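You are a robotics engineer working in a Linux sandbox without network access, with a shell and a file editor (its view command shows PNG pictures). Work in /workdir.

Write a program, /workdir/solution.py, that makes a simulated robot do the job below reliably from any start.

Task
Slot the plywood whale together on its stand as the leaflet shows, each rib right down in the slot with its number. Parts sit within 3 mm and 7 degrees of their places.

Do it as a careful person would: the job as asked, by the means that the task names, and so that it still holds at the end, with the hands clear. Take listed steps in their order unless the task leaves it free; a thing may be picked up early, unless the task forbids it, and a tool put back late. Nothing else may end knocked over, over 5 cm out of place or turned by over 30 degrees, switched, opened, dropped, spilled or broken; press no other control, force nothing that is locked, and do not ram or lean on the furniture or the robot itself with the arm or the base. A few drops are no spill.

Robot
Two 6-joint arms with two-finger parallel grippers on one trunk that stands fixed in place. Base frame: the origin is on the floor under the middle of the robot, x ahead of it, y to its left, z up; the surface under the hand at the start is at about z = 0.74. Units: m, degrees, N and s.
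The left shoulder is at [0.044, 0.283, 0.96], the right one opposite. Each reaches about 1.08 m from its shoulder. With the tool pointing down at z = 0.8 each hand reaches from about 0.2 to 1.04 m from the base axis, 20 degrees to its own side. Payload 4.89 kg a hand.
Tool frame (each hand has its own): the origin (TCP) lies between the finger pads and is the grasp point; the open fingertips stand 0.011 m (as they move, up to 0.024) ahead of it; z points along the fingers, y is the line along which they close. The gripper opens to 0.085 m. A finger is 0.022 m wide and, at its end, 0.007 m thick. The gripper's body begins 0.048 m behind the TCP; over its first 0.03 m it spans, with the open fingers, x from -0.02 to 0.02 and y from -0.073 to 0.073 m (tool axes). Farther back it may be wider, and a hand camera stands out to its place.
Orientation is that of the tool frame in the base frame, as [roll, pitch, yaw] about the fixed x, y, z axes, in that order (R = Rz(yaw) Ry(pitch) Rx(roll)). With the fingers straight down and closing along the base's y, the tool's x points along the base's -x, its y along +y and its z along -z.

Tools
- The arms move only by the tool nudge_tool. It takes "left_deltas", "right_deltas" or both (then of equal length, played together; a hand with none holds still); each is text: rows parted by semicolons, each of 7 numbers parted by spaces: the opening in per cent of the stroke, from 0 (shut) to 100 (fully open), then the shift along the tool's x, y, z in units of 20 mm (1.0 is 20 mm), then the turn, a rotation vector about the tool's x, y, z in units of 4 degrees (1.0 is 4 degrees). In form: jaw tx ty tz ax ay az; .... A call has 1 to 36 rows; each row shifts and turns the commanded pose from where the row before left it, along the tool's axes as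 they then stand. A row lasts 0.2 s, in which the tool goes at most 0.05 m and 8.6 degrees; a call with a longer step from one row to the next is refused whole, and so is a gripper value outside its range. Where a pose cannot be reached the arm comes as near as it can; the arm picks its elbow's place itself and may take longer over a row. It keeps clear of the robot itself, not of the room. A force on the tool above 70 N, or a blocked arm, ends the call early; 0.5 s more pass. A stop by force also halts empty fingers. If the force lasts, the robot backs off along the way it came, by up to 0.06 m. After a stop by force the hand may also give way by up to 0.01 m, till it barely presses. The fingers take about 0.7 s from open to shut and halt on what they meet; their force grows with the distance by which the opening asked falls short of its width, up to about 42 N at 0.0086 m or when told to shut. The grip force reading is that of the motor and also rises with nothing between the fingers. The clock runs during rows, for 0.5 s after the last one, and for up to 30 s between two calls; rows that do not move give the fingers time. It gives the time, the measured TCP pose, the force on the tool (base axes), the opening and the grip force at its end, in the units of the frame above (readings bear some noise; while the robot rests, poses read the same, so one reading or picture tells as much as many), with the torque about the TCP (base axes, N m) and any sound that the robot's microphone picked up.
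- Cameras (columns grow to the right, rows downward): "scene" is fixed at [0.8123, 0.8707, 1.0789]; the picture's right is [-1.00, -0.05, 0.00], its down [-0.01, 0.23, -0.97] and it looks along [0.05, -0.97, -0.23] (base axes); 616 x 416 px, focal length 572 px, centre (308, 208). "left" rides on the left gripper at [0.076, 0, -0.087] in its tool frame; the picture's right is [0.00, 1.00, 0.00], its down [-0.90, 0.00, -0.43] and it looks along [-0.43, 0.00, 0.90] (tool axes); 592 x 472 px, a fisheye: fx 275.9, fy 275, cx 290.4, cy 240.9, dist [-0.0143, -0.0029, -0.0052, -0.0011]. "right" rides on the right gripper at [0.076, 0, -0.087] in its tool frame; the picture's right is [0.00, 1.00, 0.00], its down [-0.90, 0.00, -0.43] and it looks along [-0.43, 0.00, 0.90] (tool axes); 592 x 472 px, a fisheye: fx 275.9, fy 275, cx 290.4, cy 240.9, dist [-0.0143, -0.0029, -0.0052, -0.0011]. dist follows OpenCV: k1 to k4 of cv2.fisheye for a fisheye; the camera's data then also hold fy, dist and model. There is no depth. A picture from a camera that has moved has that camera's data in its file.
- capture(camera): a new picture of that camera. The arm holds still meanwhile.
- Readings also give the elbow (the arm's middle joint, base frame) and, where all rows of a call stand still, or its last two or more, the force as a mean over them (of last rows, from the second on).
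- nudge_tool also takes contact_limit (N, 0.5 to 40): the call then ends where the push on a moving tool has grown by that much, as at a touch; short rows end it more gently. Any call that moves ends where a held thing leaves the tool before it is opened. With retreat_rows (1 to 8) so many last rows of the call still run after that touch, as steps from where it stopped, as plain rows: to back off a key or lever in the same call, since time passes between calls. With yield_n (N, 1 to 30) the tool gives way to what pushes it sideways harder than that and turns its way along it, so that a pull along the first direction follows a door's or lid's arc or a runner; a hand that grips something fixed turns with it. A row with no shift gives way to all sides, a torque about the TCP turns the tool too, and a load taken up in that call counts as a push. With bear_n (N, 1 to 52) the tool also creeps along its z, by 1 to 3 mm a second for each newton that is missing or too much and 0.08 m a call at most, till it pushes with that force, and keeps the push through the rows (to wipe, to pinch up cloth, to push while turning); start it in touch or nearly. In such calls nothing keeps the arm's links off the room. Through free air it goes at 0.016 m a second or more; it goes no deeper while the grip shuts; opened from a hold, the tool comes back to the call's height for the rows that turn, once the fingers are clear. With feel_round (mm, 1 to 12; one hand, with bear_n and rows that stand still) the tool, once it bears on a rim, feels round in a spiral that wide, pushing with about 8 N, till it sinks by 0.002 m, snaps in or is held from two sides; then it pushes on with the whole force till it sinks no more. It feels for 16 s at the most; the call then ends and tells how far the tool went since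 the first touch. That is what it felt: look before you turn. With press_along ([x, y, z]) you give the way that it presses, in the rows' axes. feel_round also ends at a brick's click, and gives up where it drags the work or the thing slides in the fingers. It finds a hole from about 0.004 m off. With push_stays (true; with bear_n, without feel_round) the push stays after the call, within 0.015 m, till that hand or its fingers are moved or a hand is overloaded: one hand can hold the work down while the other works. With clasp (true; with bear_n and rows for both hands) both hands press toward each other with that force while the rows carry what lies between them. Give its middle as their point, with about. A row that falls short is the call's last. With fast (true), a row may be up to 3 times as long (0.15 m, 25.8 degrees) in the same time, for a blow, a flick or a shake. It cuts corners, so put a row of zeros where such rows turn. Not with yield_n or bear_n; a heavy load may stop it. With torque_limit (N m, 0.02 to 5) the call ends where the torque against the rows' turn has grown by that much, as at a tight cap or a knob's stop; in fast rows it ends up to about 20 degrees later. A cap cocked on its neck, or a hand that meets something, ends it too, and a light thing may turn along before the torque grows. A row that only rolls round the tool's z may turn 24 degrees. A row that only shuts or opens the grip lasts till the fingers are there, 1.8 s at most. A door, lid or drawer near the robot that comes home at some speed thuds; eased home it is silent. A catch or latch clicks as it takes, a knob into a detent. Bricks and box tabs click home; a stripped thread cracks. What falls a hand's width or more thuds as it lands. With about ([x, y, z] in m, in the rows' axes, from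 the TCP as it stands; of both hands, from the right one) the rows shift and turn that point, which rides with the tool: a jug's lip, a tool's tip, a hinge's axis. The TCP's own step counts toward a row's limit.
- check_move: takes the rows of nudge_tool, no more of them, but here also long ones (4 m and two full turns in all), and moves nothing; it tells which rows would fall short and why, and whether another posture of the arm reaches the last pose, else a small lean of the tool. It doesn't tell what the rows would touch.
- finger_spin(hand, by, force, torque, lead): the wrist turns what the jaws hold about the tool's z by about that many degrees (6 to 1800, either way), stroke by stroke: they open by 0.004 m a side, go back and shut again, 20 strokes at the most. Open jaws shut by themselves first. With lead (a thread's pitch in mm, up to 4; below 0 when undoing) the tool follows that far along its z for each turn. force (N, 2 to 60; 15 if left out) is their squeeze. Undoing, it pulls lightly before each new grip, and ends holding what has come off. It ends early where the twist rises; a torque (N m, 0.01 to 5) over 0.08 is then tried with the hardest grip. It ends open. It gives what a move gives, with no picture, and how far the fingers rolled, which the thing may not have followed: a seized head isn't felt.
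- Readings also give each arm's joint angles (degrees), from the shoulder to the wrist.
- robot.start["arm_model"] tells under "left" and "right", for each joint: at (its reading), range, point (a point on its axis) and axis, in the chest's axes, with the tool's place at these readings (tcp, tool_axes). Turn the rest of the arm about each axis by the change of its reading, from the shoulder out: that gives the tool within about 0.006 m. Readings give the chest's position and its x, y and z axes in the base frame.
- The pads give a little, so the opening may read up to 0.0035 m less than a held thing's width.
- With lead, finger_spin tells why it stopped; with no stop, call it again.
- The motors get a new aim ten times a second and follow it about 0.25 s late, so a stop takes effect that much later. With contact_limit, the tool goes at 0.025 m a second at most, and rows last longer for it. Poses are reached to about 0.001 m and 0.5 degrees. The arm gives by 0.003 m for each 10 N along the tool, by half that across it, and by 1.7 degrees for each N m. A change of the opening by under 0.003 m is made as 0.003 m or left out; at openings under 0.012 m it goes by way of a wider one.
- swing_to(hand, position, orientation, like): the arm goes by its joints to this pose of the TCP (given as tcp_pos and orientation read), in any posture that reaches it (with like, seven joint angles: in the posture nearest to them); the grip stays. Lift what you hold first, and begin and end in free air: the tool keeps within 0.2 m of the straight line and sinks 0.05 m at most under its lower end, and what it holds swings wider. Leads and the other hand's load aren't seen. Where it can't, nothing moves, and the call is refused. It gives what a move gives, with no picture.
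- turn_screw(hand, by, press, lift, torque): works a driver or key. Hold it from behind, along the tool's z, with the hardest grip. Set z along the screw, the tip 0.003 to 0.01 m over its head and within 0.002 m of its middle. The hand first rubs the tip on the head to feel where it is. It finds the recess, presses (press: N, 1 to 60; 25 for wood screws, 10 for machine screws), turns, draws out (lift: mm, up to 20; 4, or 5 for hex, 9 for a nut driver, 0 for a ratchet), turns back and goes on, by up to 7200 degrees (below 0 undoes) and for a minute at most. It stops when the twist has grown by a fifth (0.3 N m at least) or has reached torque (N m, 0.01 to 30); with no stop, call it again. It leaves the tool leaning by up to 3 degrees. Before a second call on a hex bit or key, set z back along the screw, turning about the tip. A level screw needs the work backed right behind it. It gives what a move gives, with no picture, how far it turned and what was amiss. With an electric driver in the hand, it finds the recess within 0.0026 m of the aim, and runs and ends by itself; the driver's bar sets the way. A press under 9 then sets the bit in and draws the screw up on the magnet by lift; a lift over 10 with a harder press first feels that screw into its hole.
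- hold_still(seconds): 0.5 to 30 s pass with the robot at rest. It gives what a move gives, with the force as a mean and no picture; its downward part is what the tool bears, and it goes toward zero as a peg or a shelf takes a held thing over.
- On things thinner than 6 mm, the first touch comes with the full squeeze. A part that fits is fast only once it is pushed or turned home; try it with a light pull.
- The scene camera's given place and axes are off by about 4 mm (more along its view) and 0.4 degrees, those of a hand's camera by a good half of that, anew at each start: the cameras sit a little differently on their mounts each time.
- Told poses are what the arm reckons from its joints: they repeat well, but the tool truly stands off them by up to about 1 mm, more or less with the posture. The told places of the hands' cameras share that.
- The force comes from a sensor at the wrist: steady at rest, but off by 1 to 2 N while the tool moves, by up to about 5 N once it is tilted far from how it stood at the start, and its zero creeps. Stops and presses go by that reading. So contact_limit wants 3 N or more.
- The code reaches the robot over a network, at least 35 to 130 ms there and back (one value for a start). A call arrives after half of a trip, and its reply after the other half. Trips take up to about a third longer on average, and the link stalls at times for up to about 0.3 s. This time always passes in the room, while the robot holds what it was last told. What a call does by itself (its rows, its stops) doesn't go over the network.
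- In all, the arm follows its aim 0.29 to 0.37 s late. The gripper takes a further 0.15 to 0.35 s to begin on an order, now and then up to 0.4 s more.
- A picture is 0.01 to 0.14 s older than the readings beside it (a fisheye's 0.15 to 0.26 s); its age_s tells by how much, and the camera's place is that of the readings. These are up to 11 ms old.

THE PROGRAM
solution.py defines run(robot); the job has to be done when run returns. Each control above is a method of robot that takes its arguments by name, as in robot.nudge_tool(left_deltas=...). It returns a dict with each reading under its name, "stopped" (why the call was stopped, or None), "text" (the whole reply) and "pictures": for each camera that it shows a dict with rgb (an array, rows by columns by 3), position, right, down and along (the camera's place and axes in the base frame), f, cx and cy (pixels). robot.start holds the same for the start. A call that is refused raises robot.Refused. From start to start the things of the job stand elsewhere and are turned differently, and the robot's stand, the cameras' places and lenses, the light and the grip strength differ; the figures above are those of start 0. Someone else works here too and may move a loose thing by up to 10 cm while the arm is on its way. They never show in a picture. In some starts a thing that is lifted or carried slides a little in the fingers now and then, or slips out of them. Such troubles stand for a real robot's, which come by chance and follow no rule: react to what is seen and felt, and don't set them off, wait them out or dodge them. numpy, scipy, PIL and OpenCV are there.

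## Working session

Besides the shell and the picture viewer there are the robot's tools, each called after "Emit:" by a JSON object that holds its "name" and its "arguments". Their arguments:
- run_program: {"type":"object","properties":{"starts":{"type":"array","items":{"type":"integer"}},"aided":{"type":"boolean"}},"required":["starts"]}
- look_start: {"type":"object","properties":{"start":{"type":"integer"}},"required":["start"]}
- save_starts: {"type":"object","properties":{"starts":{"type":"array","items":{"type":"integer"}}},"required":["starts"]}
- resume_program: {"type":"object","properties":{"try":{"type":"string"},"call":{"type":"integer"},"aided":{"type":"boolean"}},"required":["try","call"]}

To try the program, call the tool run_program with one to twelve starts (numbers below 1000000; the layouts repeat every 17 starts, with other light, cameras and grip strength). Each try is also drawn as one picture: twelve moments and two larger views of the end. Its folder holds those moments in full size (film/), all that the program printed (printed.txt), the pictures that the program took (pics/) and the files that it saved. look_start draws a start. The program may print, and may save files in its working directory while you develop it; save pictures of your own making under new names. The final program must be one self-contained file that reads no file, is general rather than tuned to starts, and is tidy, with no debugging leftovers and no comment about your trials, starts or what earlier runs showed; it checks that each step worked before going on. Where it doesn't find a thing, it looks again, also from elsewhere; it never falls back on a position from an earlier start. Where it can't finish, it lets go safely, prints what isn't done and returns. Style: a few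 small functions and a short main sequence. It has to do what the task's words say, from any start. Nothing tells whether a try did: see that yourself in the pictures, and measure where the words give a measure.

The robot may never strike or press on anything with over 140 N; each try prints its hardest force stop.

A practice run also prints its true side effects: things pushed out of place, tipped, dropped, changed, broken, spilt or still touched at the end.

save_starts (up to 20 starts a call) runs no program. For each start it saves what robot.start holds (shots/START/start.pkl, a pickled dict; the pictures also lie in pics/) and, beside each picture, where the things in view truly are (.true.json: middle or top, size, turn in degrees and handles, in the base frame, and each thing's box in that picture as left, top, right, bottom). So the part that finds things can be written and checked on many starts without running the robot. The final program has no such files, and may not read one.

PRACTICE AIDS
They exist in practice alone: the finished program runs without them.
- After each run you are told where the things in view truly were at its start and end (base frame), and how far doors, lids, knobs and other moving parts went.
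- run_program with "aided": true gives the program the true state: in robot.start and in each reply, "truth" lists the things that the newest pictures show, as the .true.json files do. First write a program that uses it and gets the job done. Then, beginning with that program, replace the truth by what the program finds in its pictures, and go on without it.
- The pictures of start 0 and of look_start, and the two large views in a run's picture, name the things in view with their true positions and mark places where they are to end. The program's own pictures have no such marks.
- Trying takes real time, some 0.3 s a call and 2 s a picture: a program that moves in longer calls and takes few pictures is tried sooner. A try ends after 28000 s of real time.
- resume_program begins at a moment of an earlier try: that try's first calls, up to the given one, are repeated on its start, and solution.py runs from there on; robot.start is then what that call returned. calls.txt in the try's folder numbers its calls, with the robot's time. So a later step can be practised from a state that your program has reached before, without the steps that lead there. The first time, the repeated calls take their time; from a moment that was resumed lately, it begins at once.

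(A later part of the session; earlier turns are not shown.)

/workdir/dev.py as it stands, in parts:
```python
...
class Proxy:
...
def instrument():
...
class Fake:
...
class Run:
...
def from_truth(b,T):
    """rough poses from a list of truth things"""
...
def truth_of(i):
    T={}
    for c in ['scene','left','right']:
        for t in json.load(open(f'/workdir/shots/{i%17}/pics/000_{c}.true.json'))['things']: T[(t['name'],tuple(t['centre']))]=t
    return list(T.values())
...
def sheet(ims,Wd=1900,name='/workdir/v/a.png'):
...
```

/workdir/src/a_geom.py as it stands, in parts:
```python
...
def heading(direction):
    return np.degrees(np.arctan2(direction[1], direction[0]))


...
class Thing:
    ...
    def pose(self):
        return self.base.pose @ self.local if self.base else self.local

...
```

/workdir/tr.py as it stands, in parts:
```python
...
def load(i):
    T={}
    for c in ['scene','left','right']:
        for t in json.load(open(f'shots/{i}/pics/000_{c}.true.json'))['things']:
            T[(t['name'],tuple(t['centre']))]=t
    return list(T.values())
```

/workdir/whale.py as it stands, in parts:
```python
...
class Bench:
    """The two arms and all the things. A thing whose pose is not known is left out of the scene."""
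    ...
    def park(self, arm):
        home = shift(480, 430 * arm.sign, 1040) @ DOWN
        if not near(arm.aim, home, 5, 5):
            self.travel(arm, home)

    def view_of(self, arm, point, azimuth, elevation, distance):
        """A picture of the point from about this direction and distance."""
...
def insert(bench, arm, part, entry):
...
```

```bash
cd /workdir; cat dev.py; cat t2.py
```

```text
"""development helpers: logging, truth, drawing"""
import sys,os,pickle,json,glob,time
sys.path.insert(0,'/workdir')
import whale as W
from whale import *
np.set_printoptions(precision=2,suppress=True,linewidth=200)
def dprint(*a):
    with open('dev.txt','a') as f: print(*a,file=f)
class Proxy:
    def __init__(s,robot):
        s._r=robot;s.start=robot.start;s.Refused=robot.Refused;s.truth={};s.n=0;s.note(robot.start)
    def note(s,o):
        s.last=o
        if o.get('truth'): s.raw=o['truth']
    def __getattr__(s,k):
        f=getattr(s._r,k)
        def g(**kw):
            o=f(**kw);s.n+=1;s.note(o)
            if o.get('stopped') and 'contact_limit' not in kw: dprint('   #',s.n,k,'STOPPED',o['stopped'][:150])
            return o
        return g
def allthings(b): return [b.stand,*b.racks,b.holder,b.block,*b.parts]
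def state(b):
    nodes=allthings(b)+list(b.arms)
    return dict(things=[(nodes.index(t.base) if t.base in nodes else None,None if t.local is None else t.local.copy(),t.play) for t in nodes],
                arms=[(a.width,a.jaw,a.aim.copy(),a.camera.local.copy()) for a in b.arms])
def restore(b,st):
    nodes=allthings(b)+list(b.arms)
    for t,(k,l,*pl) in zip(nodes,st['things']): t.play=pl[0] if pl else t.play;t.base=None if k is None else nodes[k];t.local=None if l is None else l.copy()
    for a,(w,j,aim,m) in zip(b.arms,st['arms']): a.width,a.jaw,a.aim,a.camera.local=w,j,aim.copy(),m.copy()
LOG=[];B=[None]
def instrument():
    look=W.Arm.look;init=W.Bench.__init__
    def binit(s,robot): init(s,robot);B[0]=s
    def dlook(s):
        v=look(s);r=s.robot;v.index=len(LOG)
        LOG.append(dict(side=s.name,call=r.n,pic={k:x for k,x in v.picture.items() if k!='rgb'},state=state(B[0]),truth=r.last.get('truth'),who=[f.name for f in __import__('traceback').extract_stack()[-5:-1]]))
        os.makedirs('mine',exist_ok=True);cv2.imwrite('mine/%03d.png'%v.index,v.picture['rgb'][...,::-1]);pickle.dump(LOG,open('log.pkl','wb'))
        return v
    W.Arm.look=dlook;W.Bench.__init__=binit
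class Fake:
    start=pickle.load(open('/workdir/shots/0/start.pkl','rb'))
    def capture(s,camera): return {'pictures':{camera:s.pic}}
class Run:
    def __init__(s,d):
        s.dir=d if os.path.isdir(d) else sorted(glob.glob('/workdir/runs/%s*'%d))[-1]
        s.log=pickle.load(open(s.dir+'/log.pkl','rb'));s.fake=Fake();s.b=Bench(s.fake)
    def view(s,i):
        l=s.log[i];restore(s.b,l['state']);s.fake.pic=dict(l['pic'],rgb=np.ascontiguousarray(cv2.imread(s.dir+'/mine/%03d.png'%(i%len(s.log)))[...,::-1]))
        v=getattr(s.b,l['side']).look();v.side=l['side'];return v
def upright(x,y,z,yaw): return shift(x*1e3,y*1e3,z*1e3)@turn(z=yaw)@turn(x=90)
def from_truth(b,T):
    """rough poses from a list of truth things"""
    g=lambda n:[t for t in T if t['name']==n]
    t=g('whale stand')[0];b.stand.local=shift(*np.multiply(t['centre'],1e3))@turn(z=t['yaw'])
    t=g('whale spine')[0];c=t['centre'];b.holder.local=upright(c[0],c[1],.746,t['yaw'])@shift(-78)@turn(y=90)
    b.spine.base=b.holder;b.spine.play=(.3,1,3,1,.3,1);b.spine.local=turn(y=-90)@shift(78-17.6,27.6)@turn(z=-3.0)
    t=g('tail fluke')[0];b.fluke.local=shift(*np.multiply(t['centre'],1e3))@turn(z=t['yaw']-90)@shift(y=-8)
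    b.block.local=shift(t['centre'][0]*1e3,t['centre'][1]*1e3,747)@turn(z=t['yaw']-90)
    items=[(b.ribs[int(np.argmin([abs(t['size'][2]*1e3-h) for w,h in RIB_SIZES]))],t) for t in g('whale rib')]+[(b.spout,g('water spout')[0])]
    items+=list(zip(b.posts,sorted(g('forked post'),key=lambda t:-t['centre'][1])))
    for rack,ref,(gx,gy) in zip(b.racks,(b.ribs[3],b.ribs[2]),((0,-50),(0,49.5))):
        t=[t for p,t in items if p is ref][0];rack.local=upright(*t['centre'][:2],.746,t['yaw'])@shift(-gx,0,gy)
    for p,t in items:
        rack=min(b.racks,key=lambda r:norm(r.pose[:2,3]-t['centre'][:2]));q=apply(inv(rack.pose),np.array(t['centre']))*1e3
        p.base=rack;p.play=IN_GROOVE;p.local=shift(min(GROOVES,key=lambda x:abs(x-q[0])),-p.plate.low[1]*1e3,q[2])@turn(y=-90)
def truth_of(i):
    T={}
    for c in ['scene','left','right']:
        for t in json.load(open(f'/workdir/shots/{i%17}/pics/000_{c}.true.json'))['things']: T[(t['name'],tuple(t['centre']))]=t
    return list(T.values())
def draw(v,things,scene,k=3,crop=True,hands=False,pad=30):
    im=cv2.resize(v.picture['rgb'][...,::-1],None,fx=k,fy=k,interpolation=cv2.INTER_CUBIC);A=[np.zeros((0,2))]
    dot=lambda p,c:cv2.circle(im,tuple(np.int32(((p+.5)*k-.5)*16)),16 if k>1.6 else 8,c,-1,shift=4)
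    for t in things:
        _,px,nm,_=seen_edges(v,t,scene);off,w=edge_offsets(v,px,nm,3);A.append(px)
        for p,o,ww in zip(px,off,w): dot(p,(0,255,0) if abs(o)<.8 and ww>.3 else (0,0,255))
    if hands:
        for plate,pose in v.hands:
            for p in v.project(apply(pose,plate.points)): dot(p,(255,255,0))
    A=np.vstack(A)*k
    if crop and len(A): lo=np.maximum(A.min(0)-pad,0).astype(int);hi=(A.max(0)+pad).astype(int);im=im[lo[1]:hi[1],lo[0]:hi[0]]
    return np.ascontiguousarray(im[::-1,::-1])
def sheet(ims,Wd=1900,name='/workdir/v/a.png'):
    rows=[];cur=[]
    for im in ims:
        if cur and sum(i.shape[1] for i in cur)+im.shape[1]>Wd: rows.append(cur);cur=[]
        cur.append(im)
    rows.append(cur);out=np.zeros((sum(max(i.shape[0] for i in r) for r in rows),max(sum(i.shape[1] for i in r) for r in rows),3),np.uint8);y=0
    for r in rows:
        x=0
        for i in r: out[y:y+i.shape[0],x:x+i.shape[1]]=i;x+=i.shape[1]
        y+=max(i.shape[0] for i in r)
    cv2.imwrite(name,out)
def show(T): return str((T[:3,3]*1e3).round(1))+' yaw %.2f'%heading(T[:3,0])+' zrow '+str(np.degrees(np.arcsin(T[2,:3].clip(-1,1))).round(1))
def my_start(): return int(os.getcwd().split('start')[-1])
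def shape_residuals(V,thing,scene,span=5):
    """local points, local outward direction, outward miss in mm, weight"""
    out=[]
    for v in V:
        P,px,nm,sl=seen_edges(v,thing,scene);m,w=edge_offsets(v,px,nm,span)
        out.append(np.c_[apply(inv(thing.pose),P)*1e3,sl@thing.pose[:3,:3]*1e-3,m,w])
    return np.vstack(out)
def load_cal(n,count=12):
    R=Run(n);V=[R.view(i) for i in range(count)];st,L=pickle.load(open('/workdir/cal_%s.pkl'%n,'rb'));restore(R.b,st)
    for v,l in zip(V,L): v.local=l
    return R.b,V
def report(tag,b,part,views,arm,ref):
    idx=[getattr(v,'index',-1) for v in views]
    ms=' '.join('%.2f'%match([v],part,b.scene) for v in views)
    if tag=='pick': x='%s swing %s grip %s spare %.0f'%(arm.name,swing_and_yaw(part.pose@ref).round(0),(ref[:3,3]*1e3).round(0),arm.spare_reach(part.pose@ref))
    elif tag=='seated': x=str(offset(ref,part.pose).round(1))+' stand '+show(b.stand.pose)
    else: x='in hand moved %s'%np.r_[(part.local-ref)[:3,3]*1e3,Rotation.from_matrix((part.local@inv(ref))[:3,:3]).as_rotvec(degrees=True)].round(1)
    dprint(part.name,tag,'#%d'%arm.robot.n,idx,ms,x)
def note(tag,arm,part,seat,stopped=None):
    dprint('    ',tag,offset(seat,part.pose).round(1),'F',arm.force,'w %.1f'%arm.width,'STOP' if stopped else '')
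W.report=report;W.note=note
def dev_survey(b):
    V=[]
    for arm in b.arms:
        b.park(arm.other);s=arm.sign;c=b.stand.pose[:3,3]
        for a in (([.75,.3*s,.76],0,60,340),([.97,.3*s,.76],0,55,320),([.88,.05*s,.76],-10*s,50,350),(c,-80*s,45,260),(c,0,75,220),(c,30*s,40,260)):
            v=b.view_of(arm,*a);v.side=arm.name;V.append(v)
    things=[t for t in b.scene if t is not b.block]
    fit(V,things,b.scene,[([t],t.play) for t in things]+[([a.camera]+[v for v in V if v.side==a.name],OF_MOUNT) for a in b.arms])
    b.block.local=b.fluke.pose@shift(0,8,-10)
    dprint('mounts',[offset(MOUNT,a.camera.local) for a in b.arms])
def resume_state(b,run,i):
    """the things as they were known at picture i of an earlier run; the arms as they are now"""
    log=pickle.load(open(sorted(glob.glob('/workdir/runs/%s*'%run))[-1]+'/log.pkl','rb'))
    now=[(a.local.copy(),a.width) for a in b.arms];restore(b,log[i]['state'])
    for a,(l,w) in zip(b.arms,now): a.local,a.aim,a.width=l,l.copy(),w
from dev import *
for i in map(int,sys.argv[1:]):
    b=Bench(Fake());from_truth(b,truth_of(i));out=[];t=time.time()
    for a in b.arms: a.local=a.aim=shift(480,430*a.sign,1040)@DOWN
    for p in b.parts:
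        try:
            arm,g,w=choose_grip(b,p);s=swing_and_yaw(p.pose@g);o='%s%d'%(arm.name[0],round(norm(s[:2])))
            home=arm.aim;arm.jaw=arm.width=20
            if not b.route(arm,p.pose@g@shift(z=-45)): o+='A'
            arm.local=p.pose@g;p.hand_to(arm,IN_HAND);arm.local=arm.aim=shift(z=LIFT)@arm.local;arm.jaw=arm.width=w
            seat=b.seats[p].pose;end=min([seat]+[seat@FLIP]*(p not in(b.spine,b.fluke)),key=lambda e:abs(swing_and_yaw(e@g)[2]))
            if not b.route(arm,shift(z=entry_height(b,p,seat)+20)@end@g): o+='B'
            arm.local=arm.aim=home;arm.jaw=arm.width=85;out.append(o)
        except Trouble: out.append('---')
        p.base,p.local=b.seats[p].base,b.seats[p].local
    print(i,' '.join('%4s'%o for o in out),round(time.time()-t),flush=True)
```

View /workdir/start0/pics/000_scene.png

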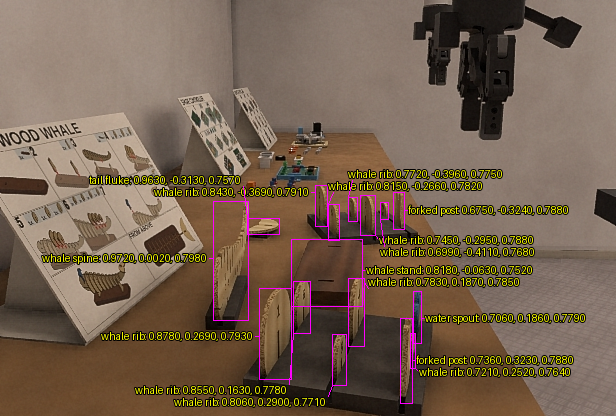

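```bash
cd /workdir; python - <<'E'
from dev import *
R=Run('010');ims=[cv2.imread(R.dir+'/mine/%03d.png'%i)[::-1,::-1] for i in range(12)]
sheet([cv2.resize(i,None,fx=.8,fy=.8) for i in ims])
E
cat runs/010_start0/dev.txt | head -120; ls runs/010_start0
```

```text
mounts [array([ 0.24,  0.6 , -2.52, -0.13,  0.09, -0.21]), array([ 0.86,  0.08,  2.7 , -0.26, -0.04, -0.07])]
post 1 pick #31 [12, 13] 0.85 0.81 left swing [ 0.  0. 78.] grip [ 0. 60. -0.] spare 236
post 1 hover #38 [14, 15] 0.58 0.91 in hand moved [-0.4  0.1 -0.2  0.  -0.3  0.1]
post 1 low #41 [16, 17] 0.62 0.89 in hand moved [ 0.  -0.   0.8  0.   0.5  0.1]
     over [-0.2 16.3  0.4  0.1  0.1 -0.1] F [ 0.4  0.  -1.1] w 6.0 
     entered [ 0.1 10.1 -0.1  0.1  0.1  0. ] F [-0.3  0.1 -0.3] w 6.0 STOP
     over [ 0.1 16.3  1.1  0.1  0.1 -0.1] F [ 0.3 -1.2 -0.5] w 6.0 
     entered [-0.2 13.4  1.1  0.1  0.1 -0.1] F [ 0.3 -0.7  0.1] w 6.0 STOP
     over [ 0.5 16.3 -0.2  0.1 -0.4 -0.1] F [-0.1 -1.  -0.7] w 6.0 
     entered [ 0.5  8.9 -0.1  0.1 -0.4 -0.1] F [ 0.  -0.5 -0.3] w 6.0 
     down [ 0.2 -0.5 -0.1 -0.  -0.4  0. ] F [ 0.3 -0.3  2.1] w 6.0 
post 1 seated #55 [18, 19] 0.71 0.90 [ 0.2 -0.1 -0.  -0.1 -0.1  0. ] stand [819.3 -62.9 752. ] yaw -93.87 zrow [-0.  0. 90.]
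post 2 pick #60 [20, 21] 0.83 0.89 right swing [ -0.  -0. 105.] grip [ 0. 60. -0.] spare 299
post 2 hover #67 [22, 23] 0.57 0.99 in hand moved [ 0.8 -0.  -0.6 -0.  -0.1 -0.1]
post 2 low #70 [24, 25] 0.78 0.99 in hand moved [ 0.2  0.   0.3 -0.1 -0.1 -0.1]
     over [ 0.3 16.2 -0.2  0.   0.1 -0. ] F [1.  0.4 0. ] w 6.0 
     entered [ 0.4  8.1 -0.1  0.   0.1  0.1] F [0.4 0.4 0.2] w 6.0 
     down [ 0.2  0.4 -0.2  0.   0.  -0. ] F [-1.3  0.2  4.3] w 6.0 
post 2 seated #78 [26, 27] 0.63 0.93 [ 0.2  0.2  0.   0.   0.1 -0.1] stand [819.1 -63.4 752.1] yaw -93.91 zrow [-0.  0. 90.]
spine pick #83 [28, 29] 0.78 0.87 left swing [-37.  -1.  93.] grip [-147.   46.   -0.] spare 17
spine hover #90 [30, 31] 0.69 0.82 in hand moved [ 0.3  0.4 -0.5 -0.9 -0.7 -0.6]
spine low #93 [32, 33] 0.65 0.83 in hand moved [ 0.5  0.4 -0.3 -0.1 -0.1 -0.1]
     over [-0.5 42.1 -1.   0.3  0.2  0. ] F [-0.5  1.1 -2.9] w 6.0 
     entered [-0.1 34.9 -1.   0.3  0.2  0. ] F [-0.8  0.4 -2.2] w 6.0 
     down [-0.6 25.9 -1.7  0.4  0.3  0.1] F [-0.4  0.7 -2.5] w 6.0 STOP
     down [-1.1 13.3 -1.   0.4  0.2  0.2] F [-1.1  2.  -0.6] w 6.0 STOP
     down [-2.5 14.1 -1.   0.9 -0.1  1.3] F [-4.4  9.4 22.4] w 6.0 STOP
spine seated #103 [34, 35] 0.26 0.67 [-0.1  0.1  0.5 -0.4  0.5  0.4] stand [818.8 -62.6 752. ] yaw -93.62 zrow [-0.  0. 90.]
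rib 1 pick #108 [36, 37] 0.94 0.97 left swing [  -0.   -0. -102.] grip [-17.  37.  -0.] spare 88
rib 1 hover #115 [38, 39] 0.71 0.84 in hand moved [-0.7 -0.5  0.2 -0.3  0.5 -0.6]
rib 1 low #118 [40, 41] 0.70 0.87 in hand moved [ 0.6 -0.2 -0.2 -0.1 -0.4  0.1]
     over [ 1.1 90.2  0.4 -0.  -0.2 -0.3] F [ 0.   0.  -0.6] w 6.0 
     entered [ 0.2 83.9  0.5 -0.  -0.2 -0.3] F [ 1.  -0.4 -1.1] w 6.0 
     down [ 0.4 11.1  1.5  0.1 -0.2 -0.1] F [-0.4  0.   0. ] w 6.0 STOP
     down [ 0.5 -1.7  0.9  0.1 -0.2 -0.1] F [0.4 0.1 0.8] w 6.0 
rib 1 seated #127 [42, 43] 0.73 0.96 [-0.3 -0.8  0.4  0.3 -0.4 -0. ] stand [819.7 -63.2 752. ] yaw -93.75 zrow [-0.  0. 90.]
rib 2 pick #132 [44, 45] 0.89 0.98 right swing [ 10.   2. 105.] grip [21. 38. -0.] spare 120
rib 2 hover #139 [46, 47] 0.79 0.67 in hand moved [ 0.8  0.2 -0.   0.6  0.6  0.2]
rib 2 low #142 [48, 49] 0.75 0.79 in hand moved [ 0.1  0.1  0.1 -0.  -0.1  0.1]
     over [ 0.3 84.1 -0.   0.4 -0.1  0.1] F [1.1 0.3 0.3] w 6.0 
     entered [ 0.1 77.3  0.2  0.4 -0.1  0.1] F [0.9 0.2 0. ] w 6.0 
     down [ 1.8  7.9  0.2  0.4 -0.1  0. ] F [ 1.6 -0.2  0.4] w 6.0 STOP
     down [ 1.4 -1.2  0.8  0.3 -0.1 -0.2] F [ 2.  -0.3  3. ] w 6.0 
rib 2 seated #151 [50, 51] 0.74 0.95 [ 0.2 -0.5  0.1 -0.1 -0.1 -0. ] stand [818.9 -63.4 752. ] yaw -93.73 zrow [-0.  0. 90.]
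rib 3 pick #156 [52, 53] 0.98 0.91 right swing [ -0.  -0. 105.] grip [16. 38. -0.] spare 223
rib 3 hover #163 [54, 55] 0.71 0.77 in hand moved [ 0.8 -0.1 -0.4  0.   0.3 -0.7]
rib 3 low #166 [56, 57] 0.74 0.75 in hand moved [ 0.  -0.1 -0.2 -0.  -0.9 -0.2]
     over [-0.2 76.7  0.3  0.1 -0.4 -0.1] F [0.9 0.3 0.2] w 6.0 
     entered [ 0.1 69.9  0.1  0.1 -0.4 -0.1] F [0.6 0.4 0.5] w 6.0 
     down [-0.1  0.   0.3  0.  -0.4 -0.2] F [0.1 0.8 4.9] w 6.0 
rib 3 seated #174 [58, 59] 0.58 0.90 [ 0.1 -0.1  0.  -0.2 -0.6  0. ] stand [819.4 -63.6 752. ] yaw -93.89 zrow [-0.  0. 90.]
rib 4 pick #179 [60, 61] 0.91 0.81 left swing [  -9.    2. -103.] grip [-21.  32.  -0.] spare 166
rib 4 hover #186 [62, 63] 0.73 0.78 in hand moved [-0.7 -0.5  1.   0.1 -0.2 -0.7]
rib 4 low #189 [64, 65] 0.70 0.64 in hand moved [ 0.4 -0.2  0.4 -0.   0.2  0.1]
     over [-0.9 69.2 -0.   0.2  0.1 -0. ] F [ 2.  -0.1 -0.3] w 6.0 
     entered [-0.7 62.6  0.2  0.2  0.1 -0. ] F [ 1.3 -0.1 -0.2] w 6.0 
     down [ 0.3 -1.2  0.1  0.2  0.1 -0. ] F [ 1.4 -0.6 -0.4] w 6.0 
rib 4 seated #197 [66, 67] 0.70 0.94 [-0.1 -0.3  0.3 -0.  -0.  -0. ] stand [819.4 -63.2 752. ] yaw -93.96 zrow [-0.  0. 90.]
rib 5 pick #202 [68, 69] 0.73 0.86 right swing [ 19.   5. 105.] grip [25. 25. -0.] spare 137
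rib 5 hover #209 [70, 71] 0.66 0.73 in hand moved [ 0.2  0.3 -0.2 -0.2 -0.   0.1]
rib 5 low #212 [72, 73] 0.72 0.71 in hand moved [ 0.7  0.1 -0.2  0.1 -1.3 -0.4]
     over [-0.2 65.5 -1.2 -0.   0.1  0.1] F [1.1 0.5 0.1] w 6.0 
     entered [-0.2 58.8 -1.  -0.   0.1  0.1] F [1.4 0.5 0.1] w 6.0 
     down [-1.5  0.1 -0.4 -0.1  0.2 -0.2] F [-0.9  1.3  4.9] w 6.0 
rib 5 seated #220 [74, 75] 0.60 0.91 [ 0.2  0.   0.1 -0.1 -0.1  0.1] stand [819.  -63.7 752. ] yaw -93.65 zrow [-0.  0. 90.]
rib 6 pick #225 [76, 77] 0.75 0.90 left swing [ -10.    2. -102.] grip [-21.  25.  -0.] spare 91
rib 6 hover #232 [78, 79] 0.72 0.74 in hand moved [-0.1 -0.2  0.2  0.3 -0.4  0. ]
rib 6 low #235 [80, 81] 0.67 0.73 in hand moved [ 0.4 -0.1 -0.4  0.2  0.1  0.1]
     over [-0.7 58.1  0.2  0.1 -0.4 -0.1] F [ 1.7 -0.5 -1. ] w 6.0 
     entered [-0.6 50.3  0.2  0.1 -0.4 -0.1] F [ 1.9 -0.2 -0.7] w 6.0 
     down [-0.  -0.1  0.2  0.1 -0.4 -0.1] F [ 2.  -0.6  1.1] w 6.0 
rib 6 seated #243 [82, 83] 0.71 0.93 [-0.2 -0.1  0.2  0.2 -0.2 -0.1] stand [819.4 -63.5 752. ] yaw -93.92 zrow [-0.  0. 90.]
rib 7 pick #248 [84, 85] 0.93 0.97 right swing [  0.  -0. 105.] grip [16. 25. -0.] spare 208
rib 7 hover #255 [86, 87] 0.82 0.58 in hand moved [ 0.9 -0.1 -0.1 -0.2  0.  -0.3]
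rib 7 low #258 [88, 89] 0.83 0.52 in hand moved [ 0.3 -0.1  0.   0.1 -0.2 -0.3]
     over [ 0.3 53.4 -0.9  0.3 -0.3  0.1] F [1.2 1.2 0.7] w 6.0 
     entered [ 0.2 46.3 -1.   0.3 -0.3  0.1] F [1.  0.9 0.9] w 6.0 
     down [ 0.3  8.6 -0.5  0.2 -0.3  0.1] F [1.3 2.1 0.2] w 6.0 STOP
     down [-0.2 -0.2 -0.7  0.1 -0.2 -0.1] F [0.2 3.  5.4] w 6.0 
rib 7 seated #267 [90, 91] 0.49 0.86 [ 0.3 -0.   0.1  0.  -0.  -0. ] stand [818.9 -63.5 752. ] yaw -93.71 zrow [-0.  0. 90.]
rib 8 pick #272 [92, 93] 0.93 0.86 left swing [ -20.    4. -102.] grip [-24.  30.  -0.] spare 156
rib 8 hover #279 [94, 95] 0.83 0.38 in hand moved [ 0.1  0.   0.7 -0.   1.5 -0.1]
rib 8 low #282 [96, 97] 0.70 0.46 in hand moved [ 0.3  0.1 -0.  -0.   0.4  0. ]
     over [-0.1 46.  -0.1  0.2  0.  -0.2] F [ 2.3  0.  -1.1] w 6.0 
     entered [-0.1 38.4  0.3  0.2  0.  -0.2] F [ 3.4  0.1 -1. ] w 6.0 
     down [-0.2 -0.1  0.5  0.1  0.  -0.1] F [1.8 0.5 1.4] w 6.0 
rib 8 seated #290 [98, 99] 0.65 0.98 [ 0.1  0.  -0.1  0.1 -0.  -0. ] stand [819.2 -63.7 752. ] yaw -93.91 zrow [-0.  0. 90.]
rib 9 pick #295 [100, 101] 0.84 0.91 right swing [ -0.  -0. 105.] grip [-16.  28.  -0.] spare 291
rib 9 hover #302 [102, 103] 0.68 0.82 in hand moved [ 2.  -0.1 -0.3 -0.6 -0.3 -0.3]
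rib 9 low #305 [104, 105] 0.77 0.84 in hand moved [-0.5  0.  -0.3 -0.6 -0.3 -0.5]
     over [ 0.3 39.4  0.  -0.2 -0.   0. ] F [1.5 1.1 0.7] w 6.0 
     entered [ 0.1 32.1 -0.1 -0.2 -0.  -0.1] F [1.6 1.4 0.8] w 6.0 
     down [ 0.2  0.6 -0.3 -0.3 -0.  -0.1] F [1.6 1.9 5.3] w 6.0 
rib 9 seated #313 [106, 107] 0.78 0.98 [ 0.3  0.2  0.1  0.1 -0.1  0. ] stand [819.1 -63.6 752. ] yaw -93.84 zrow [-0.  0. 90.]
rib 10 pick #318 [108, 109] 0.84 0.91 left swing [20. -4. 78.] grip [24. 24. -0.] spare 233
rib 10 hover #325 [110, 111] 0.56 0.25 in hand moved [ 0.4 -0.1 -0.5  0.  -0.3 -0.1]
rib 10 low #328 [112, 113] 0.68 0.20 in hand moved [-0.5 -0.   1.   0.   0.3 -0. ]
     over [ 0.  32.4  1.  -0.4 -0.3  0. ] F [ 2.4  0.1 -1.2] w 6.0 
     entered [ 0.  25.9  0.7 -0.3 -0.2  0. ] F [ 2.5 -0.1 -1.1] w 6.0 
     down [-0.4  0.6  0.6 -0.2 -0.1 -0.3] F [1.4 0.6 4. ] w 6.0 
rib 10 seated #336 [114, 115] 0.55 0.85 [-0.2  0.   0.1  0.2  0.1  0. ] stand [819.9 -63.  752. ] yaw -93.69 zrow [-0.  0. 90.]
spout pick #341 [116, 117] 0.90 0.93 left swing [-0. -0. 78.] grip [-1. 49. -0.] spare 238
spout hover #348 [118, 119] 0.93 0.84 in hand moved [-1.4  0.   0.8 -0.1 -0.5 -0.1]
spout low #351 [120, 121] 0.82 0.90 in hand moved [ 0.3  0.1 -0.3  0.1 -0.2  0. ]
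     over [-0.1 24.9 -0.3  0.3  0.3 -0.2] F [ 0.8 -0.9  0.6] w 6.0 
     entered [ 0.1 17.8 -0.4  0.3  0.3 -0.2] F [ 1.  -0.9  0.3] w 6.0 
     down [-0.1 -1.3 -0.2  0.3  0.3 -0.3] F [ 1.1 -0.9  1.2] w 6.0 
spout seated #359 [122, 123] 0.70 0.91 [ 0.2 -0.4 -0.3 -0.5 -0.1 -0.1] stand [820.2 -63.2 752. ] yaw -93.84 zrow [-0.  0. 90.]
fluke pick #364 [124, 125] 0.87 0.86 right swing [-0. -0. 77.] grip [-0.  2. 19.] spare 21
fluke hover #371 [126, 127] 0.67 0.71 in hand moved [ 0.8 -0.3 -1.   0.1  0.3  0.8]
fluke low #374 [128, 129] 0.70 0.75 in hand moved [ 0.1 -0.2  0.4  0.  -0.2 -0. ]
     over [-0.4  0.5 15.4 -0.1  0.1  0.2] F [1.1 0.9 0.8] w 46.5 
     entered [-0.4  0.5 13.  -0.1  0.1  0.2] F [1.  1.2 0.7] w 46.5 STOP
     over [ 0.6 -0.2 16.3 -0.1 -0.4  0.2] F [1.2 1.6 0. ] w 46.5 
     entered [-0.2 -0.4  9.1 -0.1 -0.4  0.2] F [1.1 1.1 0.7] w 46.5 
     down [-0.2 -0.6  0.2 -0.1 -0.3  0.2] F [1.  1.2 3.5] w 46.5 
fluke seated #385 [130, 131] 0.78 0.89 [ 0.1 -0.   0.1 -0.   0.2  0.2] stand [819.4 -63.2 752. ] yaw -93.93 zrow [-0.  0. 90.]
calls.txt
dev.txt
film
film.png
log.pkl
mine
pics
printed.txt
solution.py
```

View /workdir/v/a.png

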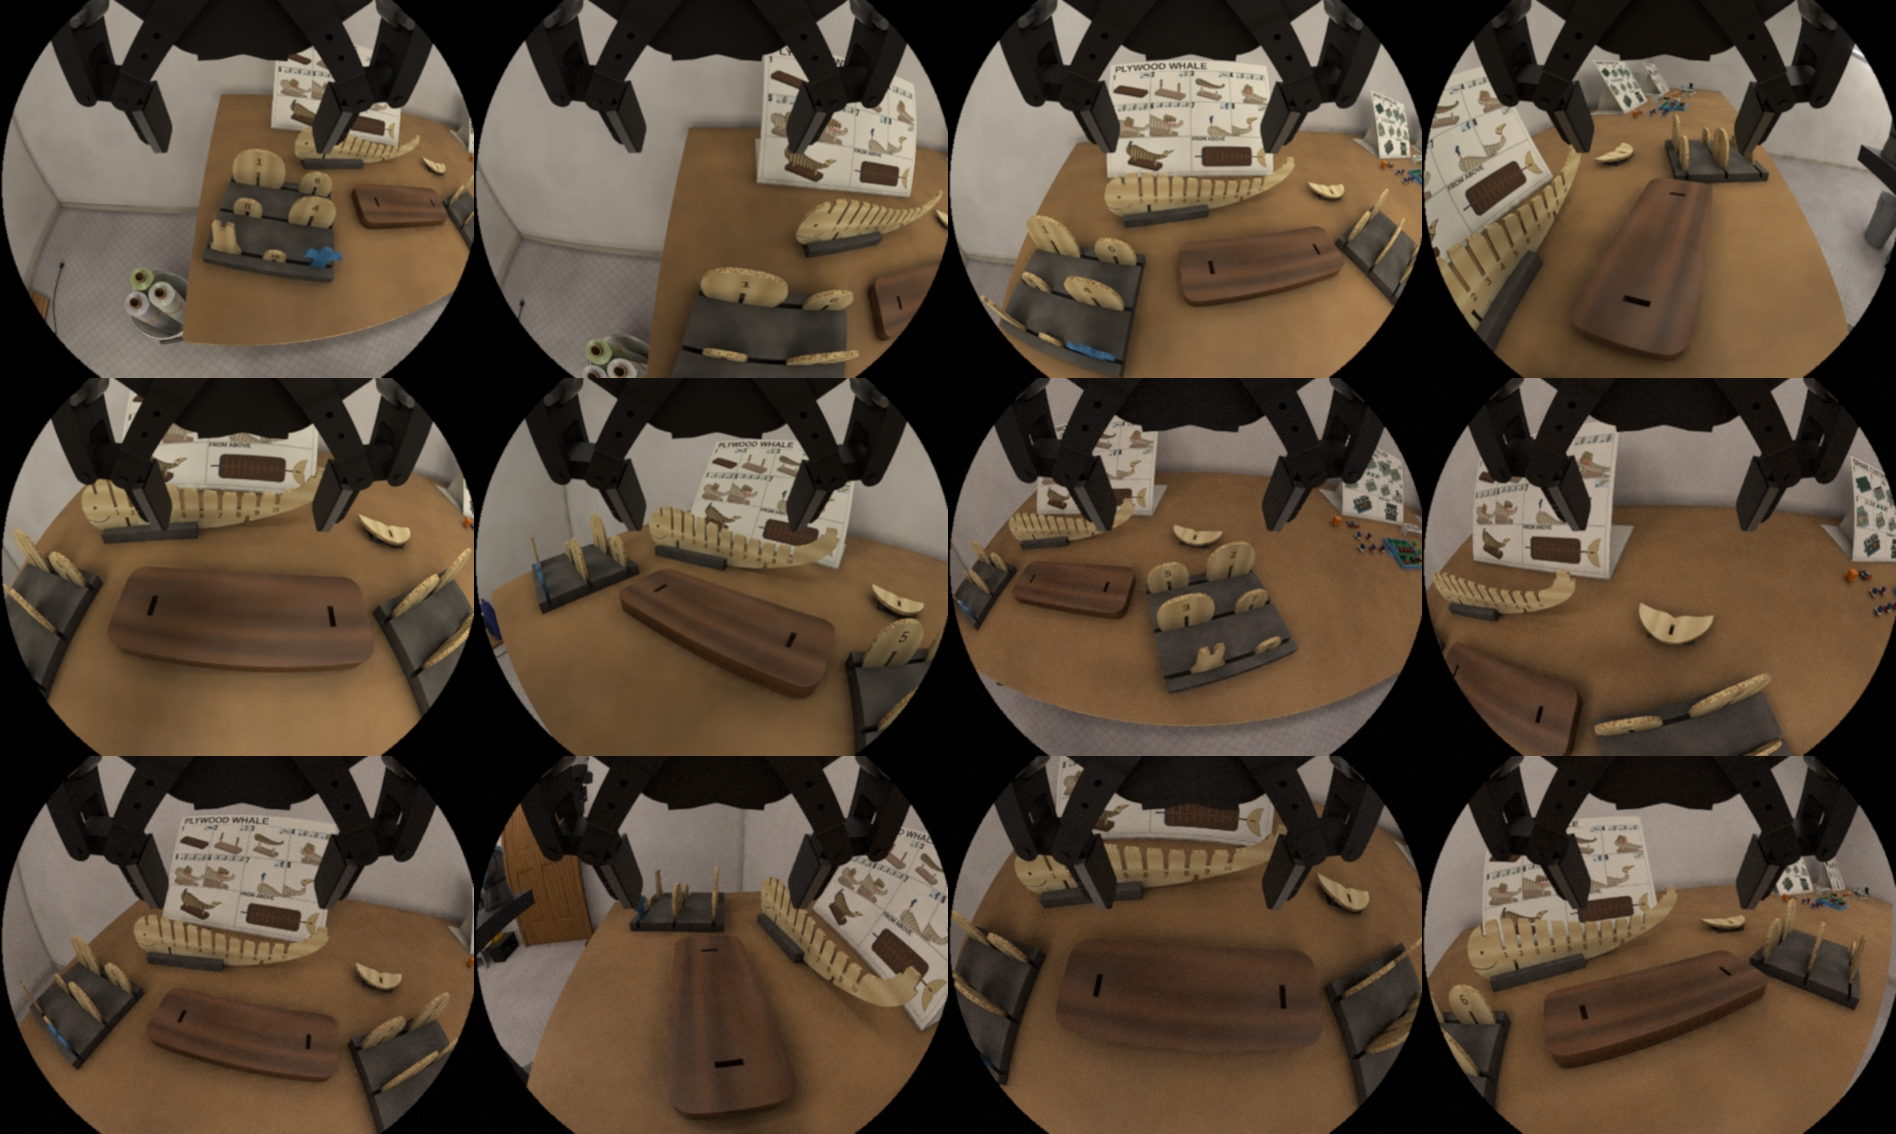

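```bash
cd /workdir; python - <<'E'
from dev import *
print(set(t['name'] for i in range(17) for t in truth_of(i)))
print(json.load(open('shots/0/pics/000_scene.true.json')).keys())
for i in range(17):
    b=Bench(Fake());from_truth(b,truth_of(i))
    f=lambda t:'(%4.0f %4.0f %4.0f)'%(*t.pose[:2,3]*1e3,heading(t.pose[:3,0]))
    print(i,'stand',f(b.stand),'racks',f(b.racks[0]),f(b.racks[1]),'spine',f(b.spine),'fluke',f(b.fluke))
import pickle;x=pickle.load(open('spine.pkl','rb'));print(type(x),len(x))
E
cat shape.py | head -60
```

```text
{'tail fluke', 'forked post', 'whale rib', 'water spout', 'whale spine', 'whale stand'}
dict_keys(['time_s', 'things'])
0 stand ( 818  -63  -94) racks ( 793  236  -12) ( 758 -343   15) spine ( 971   20  -87) fluke ( 955 -311 -103)
1 stand ( 807  -68  -84) racks ( 754  232   -3) ( 763 -416   10) spine ( 909    3  -90) fluke ( 949 -387  -90)
2 stand ( 828  -21  -79) racks ( 863  301    0) ( 802 -302    5) spine (1004  -18  -78) fluke (1045 -330 -120)
3 stand ( 763    4  -68) racks ( 803  277   -2) ( 778 -275  -13) spine ( 961  -30  -89) fluke ( 938 -349  -92)
4 stand ( 850 -111 -107) racks ( 792  176   19) ( 786 -438  -16) spine ( 984  -91  -90) fluke (1061 -422  -76)
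5 stand ( 832   28  -90) racks ( 763  295   -4) ( 714 -339   -4) spine ( 952   74  -87) fluke ( 879 -350  -86)
6 stand ( 778  -79  -78) racks ( 747  188    1) ( 749 -399  -27) spine ( 948   -7  -84) fluke ( 920 -360  -92)
7 stand ( 743  -18  -70) racks ( 806  282    5) ( 754 -311  -13) spine ( 945   95  -93) fluke ( 950 -355 -114)
8 stand ( 844   52  -97) racks ( 780  327   13) ( 789 -255  -16) spine ( 979  109  -96) fluke (1010 -212  -96)
9 stand ( 758    6  -71) racks ( 758  294   -8) ( 792 -282   -4) spine ( 965   28  -87) fluke ( 976 -318  -89)
10 stand ( 798  -43  -76) racks ( 748  214    0) ( 742 -423  -23) spine ( 962   40  -79) fluke ( 955 -294  -77)
11 stand ( 760   37  -73) racks ( 781  304    5) ( 755 -244   -1) spine ( 939  125  -90) fluke (1038 -172  -67)
12 stand ( 873 -108  -88) racks ( 826  152   -1) ( 836 -418   18) spine ( 976  -41  -93) fluke (1060 -438  -96)
13 stand ( 847  -50  -92) racks ( 859  208   -4) ( 783 -307   -3) spine ( 990  -56  -90) fluke ( 945 -391  -67)
14 stand ( 796  113  -68) racks ( 745  405   -1) ( 714 -199   -1) spine ( 956  157  -94) fluke ( 891 -184  -67)
15 stand ( 832   41 -101) racks ( 830  326    6) ( 786 -297   -1) spine (1020   17  -89) fluke ( 949 -288  -97)
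16 stand ( 856   44  -93) racks ( 816  313    9) ( 828 -222    5) spine ( 972  106  -97) fluke ( 986 -254  -95)
<class 'numpy.ndarray'> 112
from dev import *
def residual_rows(A,loop):
    """rows of a linear system for the vertex displacements of one loop"""
    loop=np.array(loop,float);S=np.roll(loop,-1,0)-loop;P=A[:,:2]
    u=(((P[:,None]-loop)*S).sum(2)/(S*S).sum(1)).clip(0,1);d=norm(P[:,None]-loop-u[...,None]*S,axis=2);k=d.argmin(1);i=np.arange(len(P));u=u[i,k]
    J=np.zeros((len(P),len(loop),2));ok=d[i,k]<.05
    J[i,k]+=(1-u)[:,None]*A[:,3:5];J[i,(k+1)%len(loop)]+=u[:,None]*A[:,3:5]
    return (J*ok[:,None,None]).reshape(len(P),-1)
def refine(f,p,A,sig):
    p=np.array(p,float);L=np.array(f(p));D=np.array([(np.array(f(p+e*1e-4))-L).ravel()/1e-4 for e in np.eye(len(p))]).T
    J=residual_rows(A,L)@D;r,w=A[:,6],A[:,7];x=np.zeros(len(p))
    for _ in range(8):
        W_=w/(1+((r-J@x)/.8)**2)**2;x=np.linalg.solve(J.T*W_@J+np.diag(1/np.square(sig*np.ones(len(p)))),J.T*W_@r)
    return p+x
if __name__=='__main__':
    b,V=load_cal('011',14);b.spine.play=(2,1,2,1,1,1)
    HEAD=[(-145.8,58.8),(-155.4,51.2),(-162.9,40.8),(-166.8,30.6),(-167.9,21.5),(-166.1,7.6),(-161.5,-5.2),(-153.9,-15.8),(-143.5,-23.2),(-131.2,-27),(-111.1,-28.5)]
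    BELLY=[(-61,-28.9),(-21,-27),(18.8,-24.2),(48.7,-20.6),(68.5,-17.1)]
    TAIL=[(117.7,-1.5),(137.3,6.5),(156.8,16.5),(174.3,27.5),(187.7,40.2),(196,52.6),(201.4,64.9)]
    BACK=[(171.2,67.8),(168.6,60.2),(163,52.9),(155.3,45.5),(145.6,40.5)]
    p=np.r_[np.ravel(HEAD),np.ravel(BELLY),np.ravel(TAIL),np.ravel(BACK),np.ravel(SLOTS),[-91,0,-29,-29,91,0,-12.7,-9.7],[187.1,67.8,81.6,9]]
    def parts(p): return [x for x in np.split(p,np.cumsum([22,10,14,10,44,8]))]
    def f(p):
        h,be,t,ba,sl,n,te=parts(p);x,y,top,hw=te
        return [*h.reshape(-1,2),*slot(*n[:4]),*be.reshape(-1,2),*slot(*n[4:]),*t.reshape(-1,2),(t[-2],y),(x+hw,y),(x+hw,top-4),(x+hw-2,top),(x-hw+2,top),(x-hw,top-4),(x-hw,y),(ba[0],y),*ba.reshape(-1,2)[1:],*[q for c in sl.reshape(-1,4)[::-1] for q in slot(*c)]]
    for it in range(5):
        b.spine.plate=Plate(f(p),spacing=1);b.track(V,[b.spine,*b.posts],(3,2,2))
        p=refine(f,p,shape_residuals(V,b.spine,b.scene,3),.7);print(match(V,b.spine,b.scene))
    for x in parts(p): print(x.round(1).tolist())
    pickle.dump(p,open('spine.pkl','wb'))
    sheet([draw(V[i],[b.spine],b.scene,2.2) for i in (0,2)],1900)
```

```bash
cd /workdir; python - <<'E'
import numpy as np,pickle
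p=pickle.load(open('spine.pkl','rb'))
h,be,t,ba,sl,n,te=np.split(p,np.cumsum([22,10,14,10,44,8]))
a=0.00712
R=lambda x,y:(round(x-a*y-0.1,1),round(y+a*x-0.45,1))
for q in (h,be,t,ba): print([tuple(map(float,R(*v))) for v in q.reshape(-1,2)])
S=lambda c:(float(R(c[0],(c[1]+c[2])/2)[0]),*[float(R(c[0],y)[1]) for y in c[1:]])
print([S(c) for c in sl.reshape(-1,4)]);print([S(c) for c in n.reshape(-1,4)]);print(R(te[0],te[1]),R(te[0],te[2]),te[3])
E
cat > solution.py <<'E'
import sys; sys.path.insert(0,'/workdir')
from dev import *
def run(robot):
    instrument(); r=Proxy(robot); b=Bench(r)
    for arm in b.arms:
        s=arm.sign
        b.park(arm.other)
        for a in (([.78,.30*s,.76],0,58,380),([.97,.25*s,.76],-5*s,55,360),([.86,.0,.76],-30*s,50,380),([.80,.30*s,.76],0,40,330)):
            b.view_of(arm,*a)
E
```

```text
[(-146.1, 56.9), (-155.8, 49.7), (-163.4, 39.6), (-166.3, 29.0), (-168.6, 19.4), (-167.1, 4.8), (-163.1, -7.6), (-154.1, -18.8), (-144.9, -24.6), (-130.4, -27.6), (-110.4, -27.6)]
[(-61.0, -27.6), (-20.6, -27.5), (19.0, -25.3), (48.5, -21.3), (68.9, -16.8)]
[(117.4, -1.5), (138.2, 7.0), (156.6, 15.6), (175.6, 27.4), (188.1, 39.2), (197.6, 52.6), (201.0, 66.3)]
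[(171.5, 68.6), (167.9, 60.1), (162.8, 53.4), (154.5, 47.4), (144.5, 42.5)]
[(-131.7, 44.0, 64.0, 61.0), (-103.8, 18.2, 63.5, 64.7), (-77.6, 16.6, 59.2, 60.8), (-51.5, 13.8, 54.1, 56.0), (-25.5, 10.7, 48.1, 50.4), (0.5, 8.5, 42.1, 44.4), (26.6, 6.9, 37.6, 39.1), (52.6, 7.5, 34.7, 35.6), (78.5, 10.1, 34.3, 34.6), (104.6, 14.9, 35.7, 35.3), (130.6, 21.2, 38.9, 37.9)]
[(-91.0, 0.0, -27.5, -27.5), (91.6, -0.0, -11.9, -9.0)]
(np.float64(186.5), np.float64(68.8)) (np.float64(186.4), np.float64(82.8)) 9.005346674292609
```

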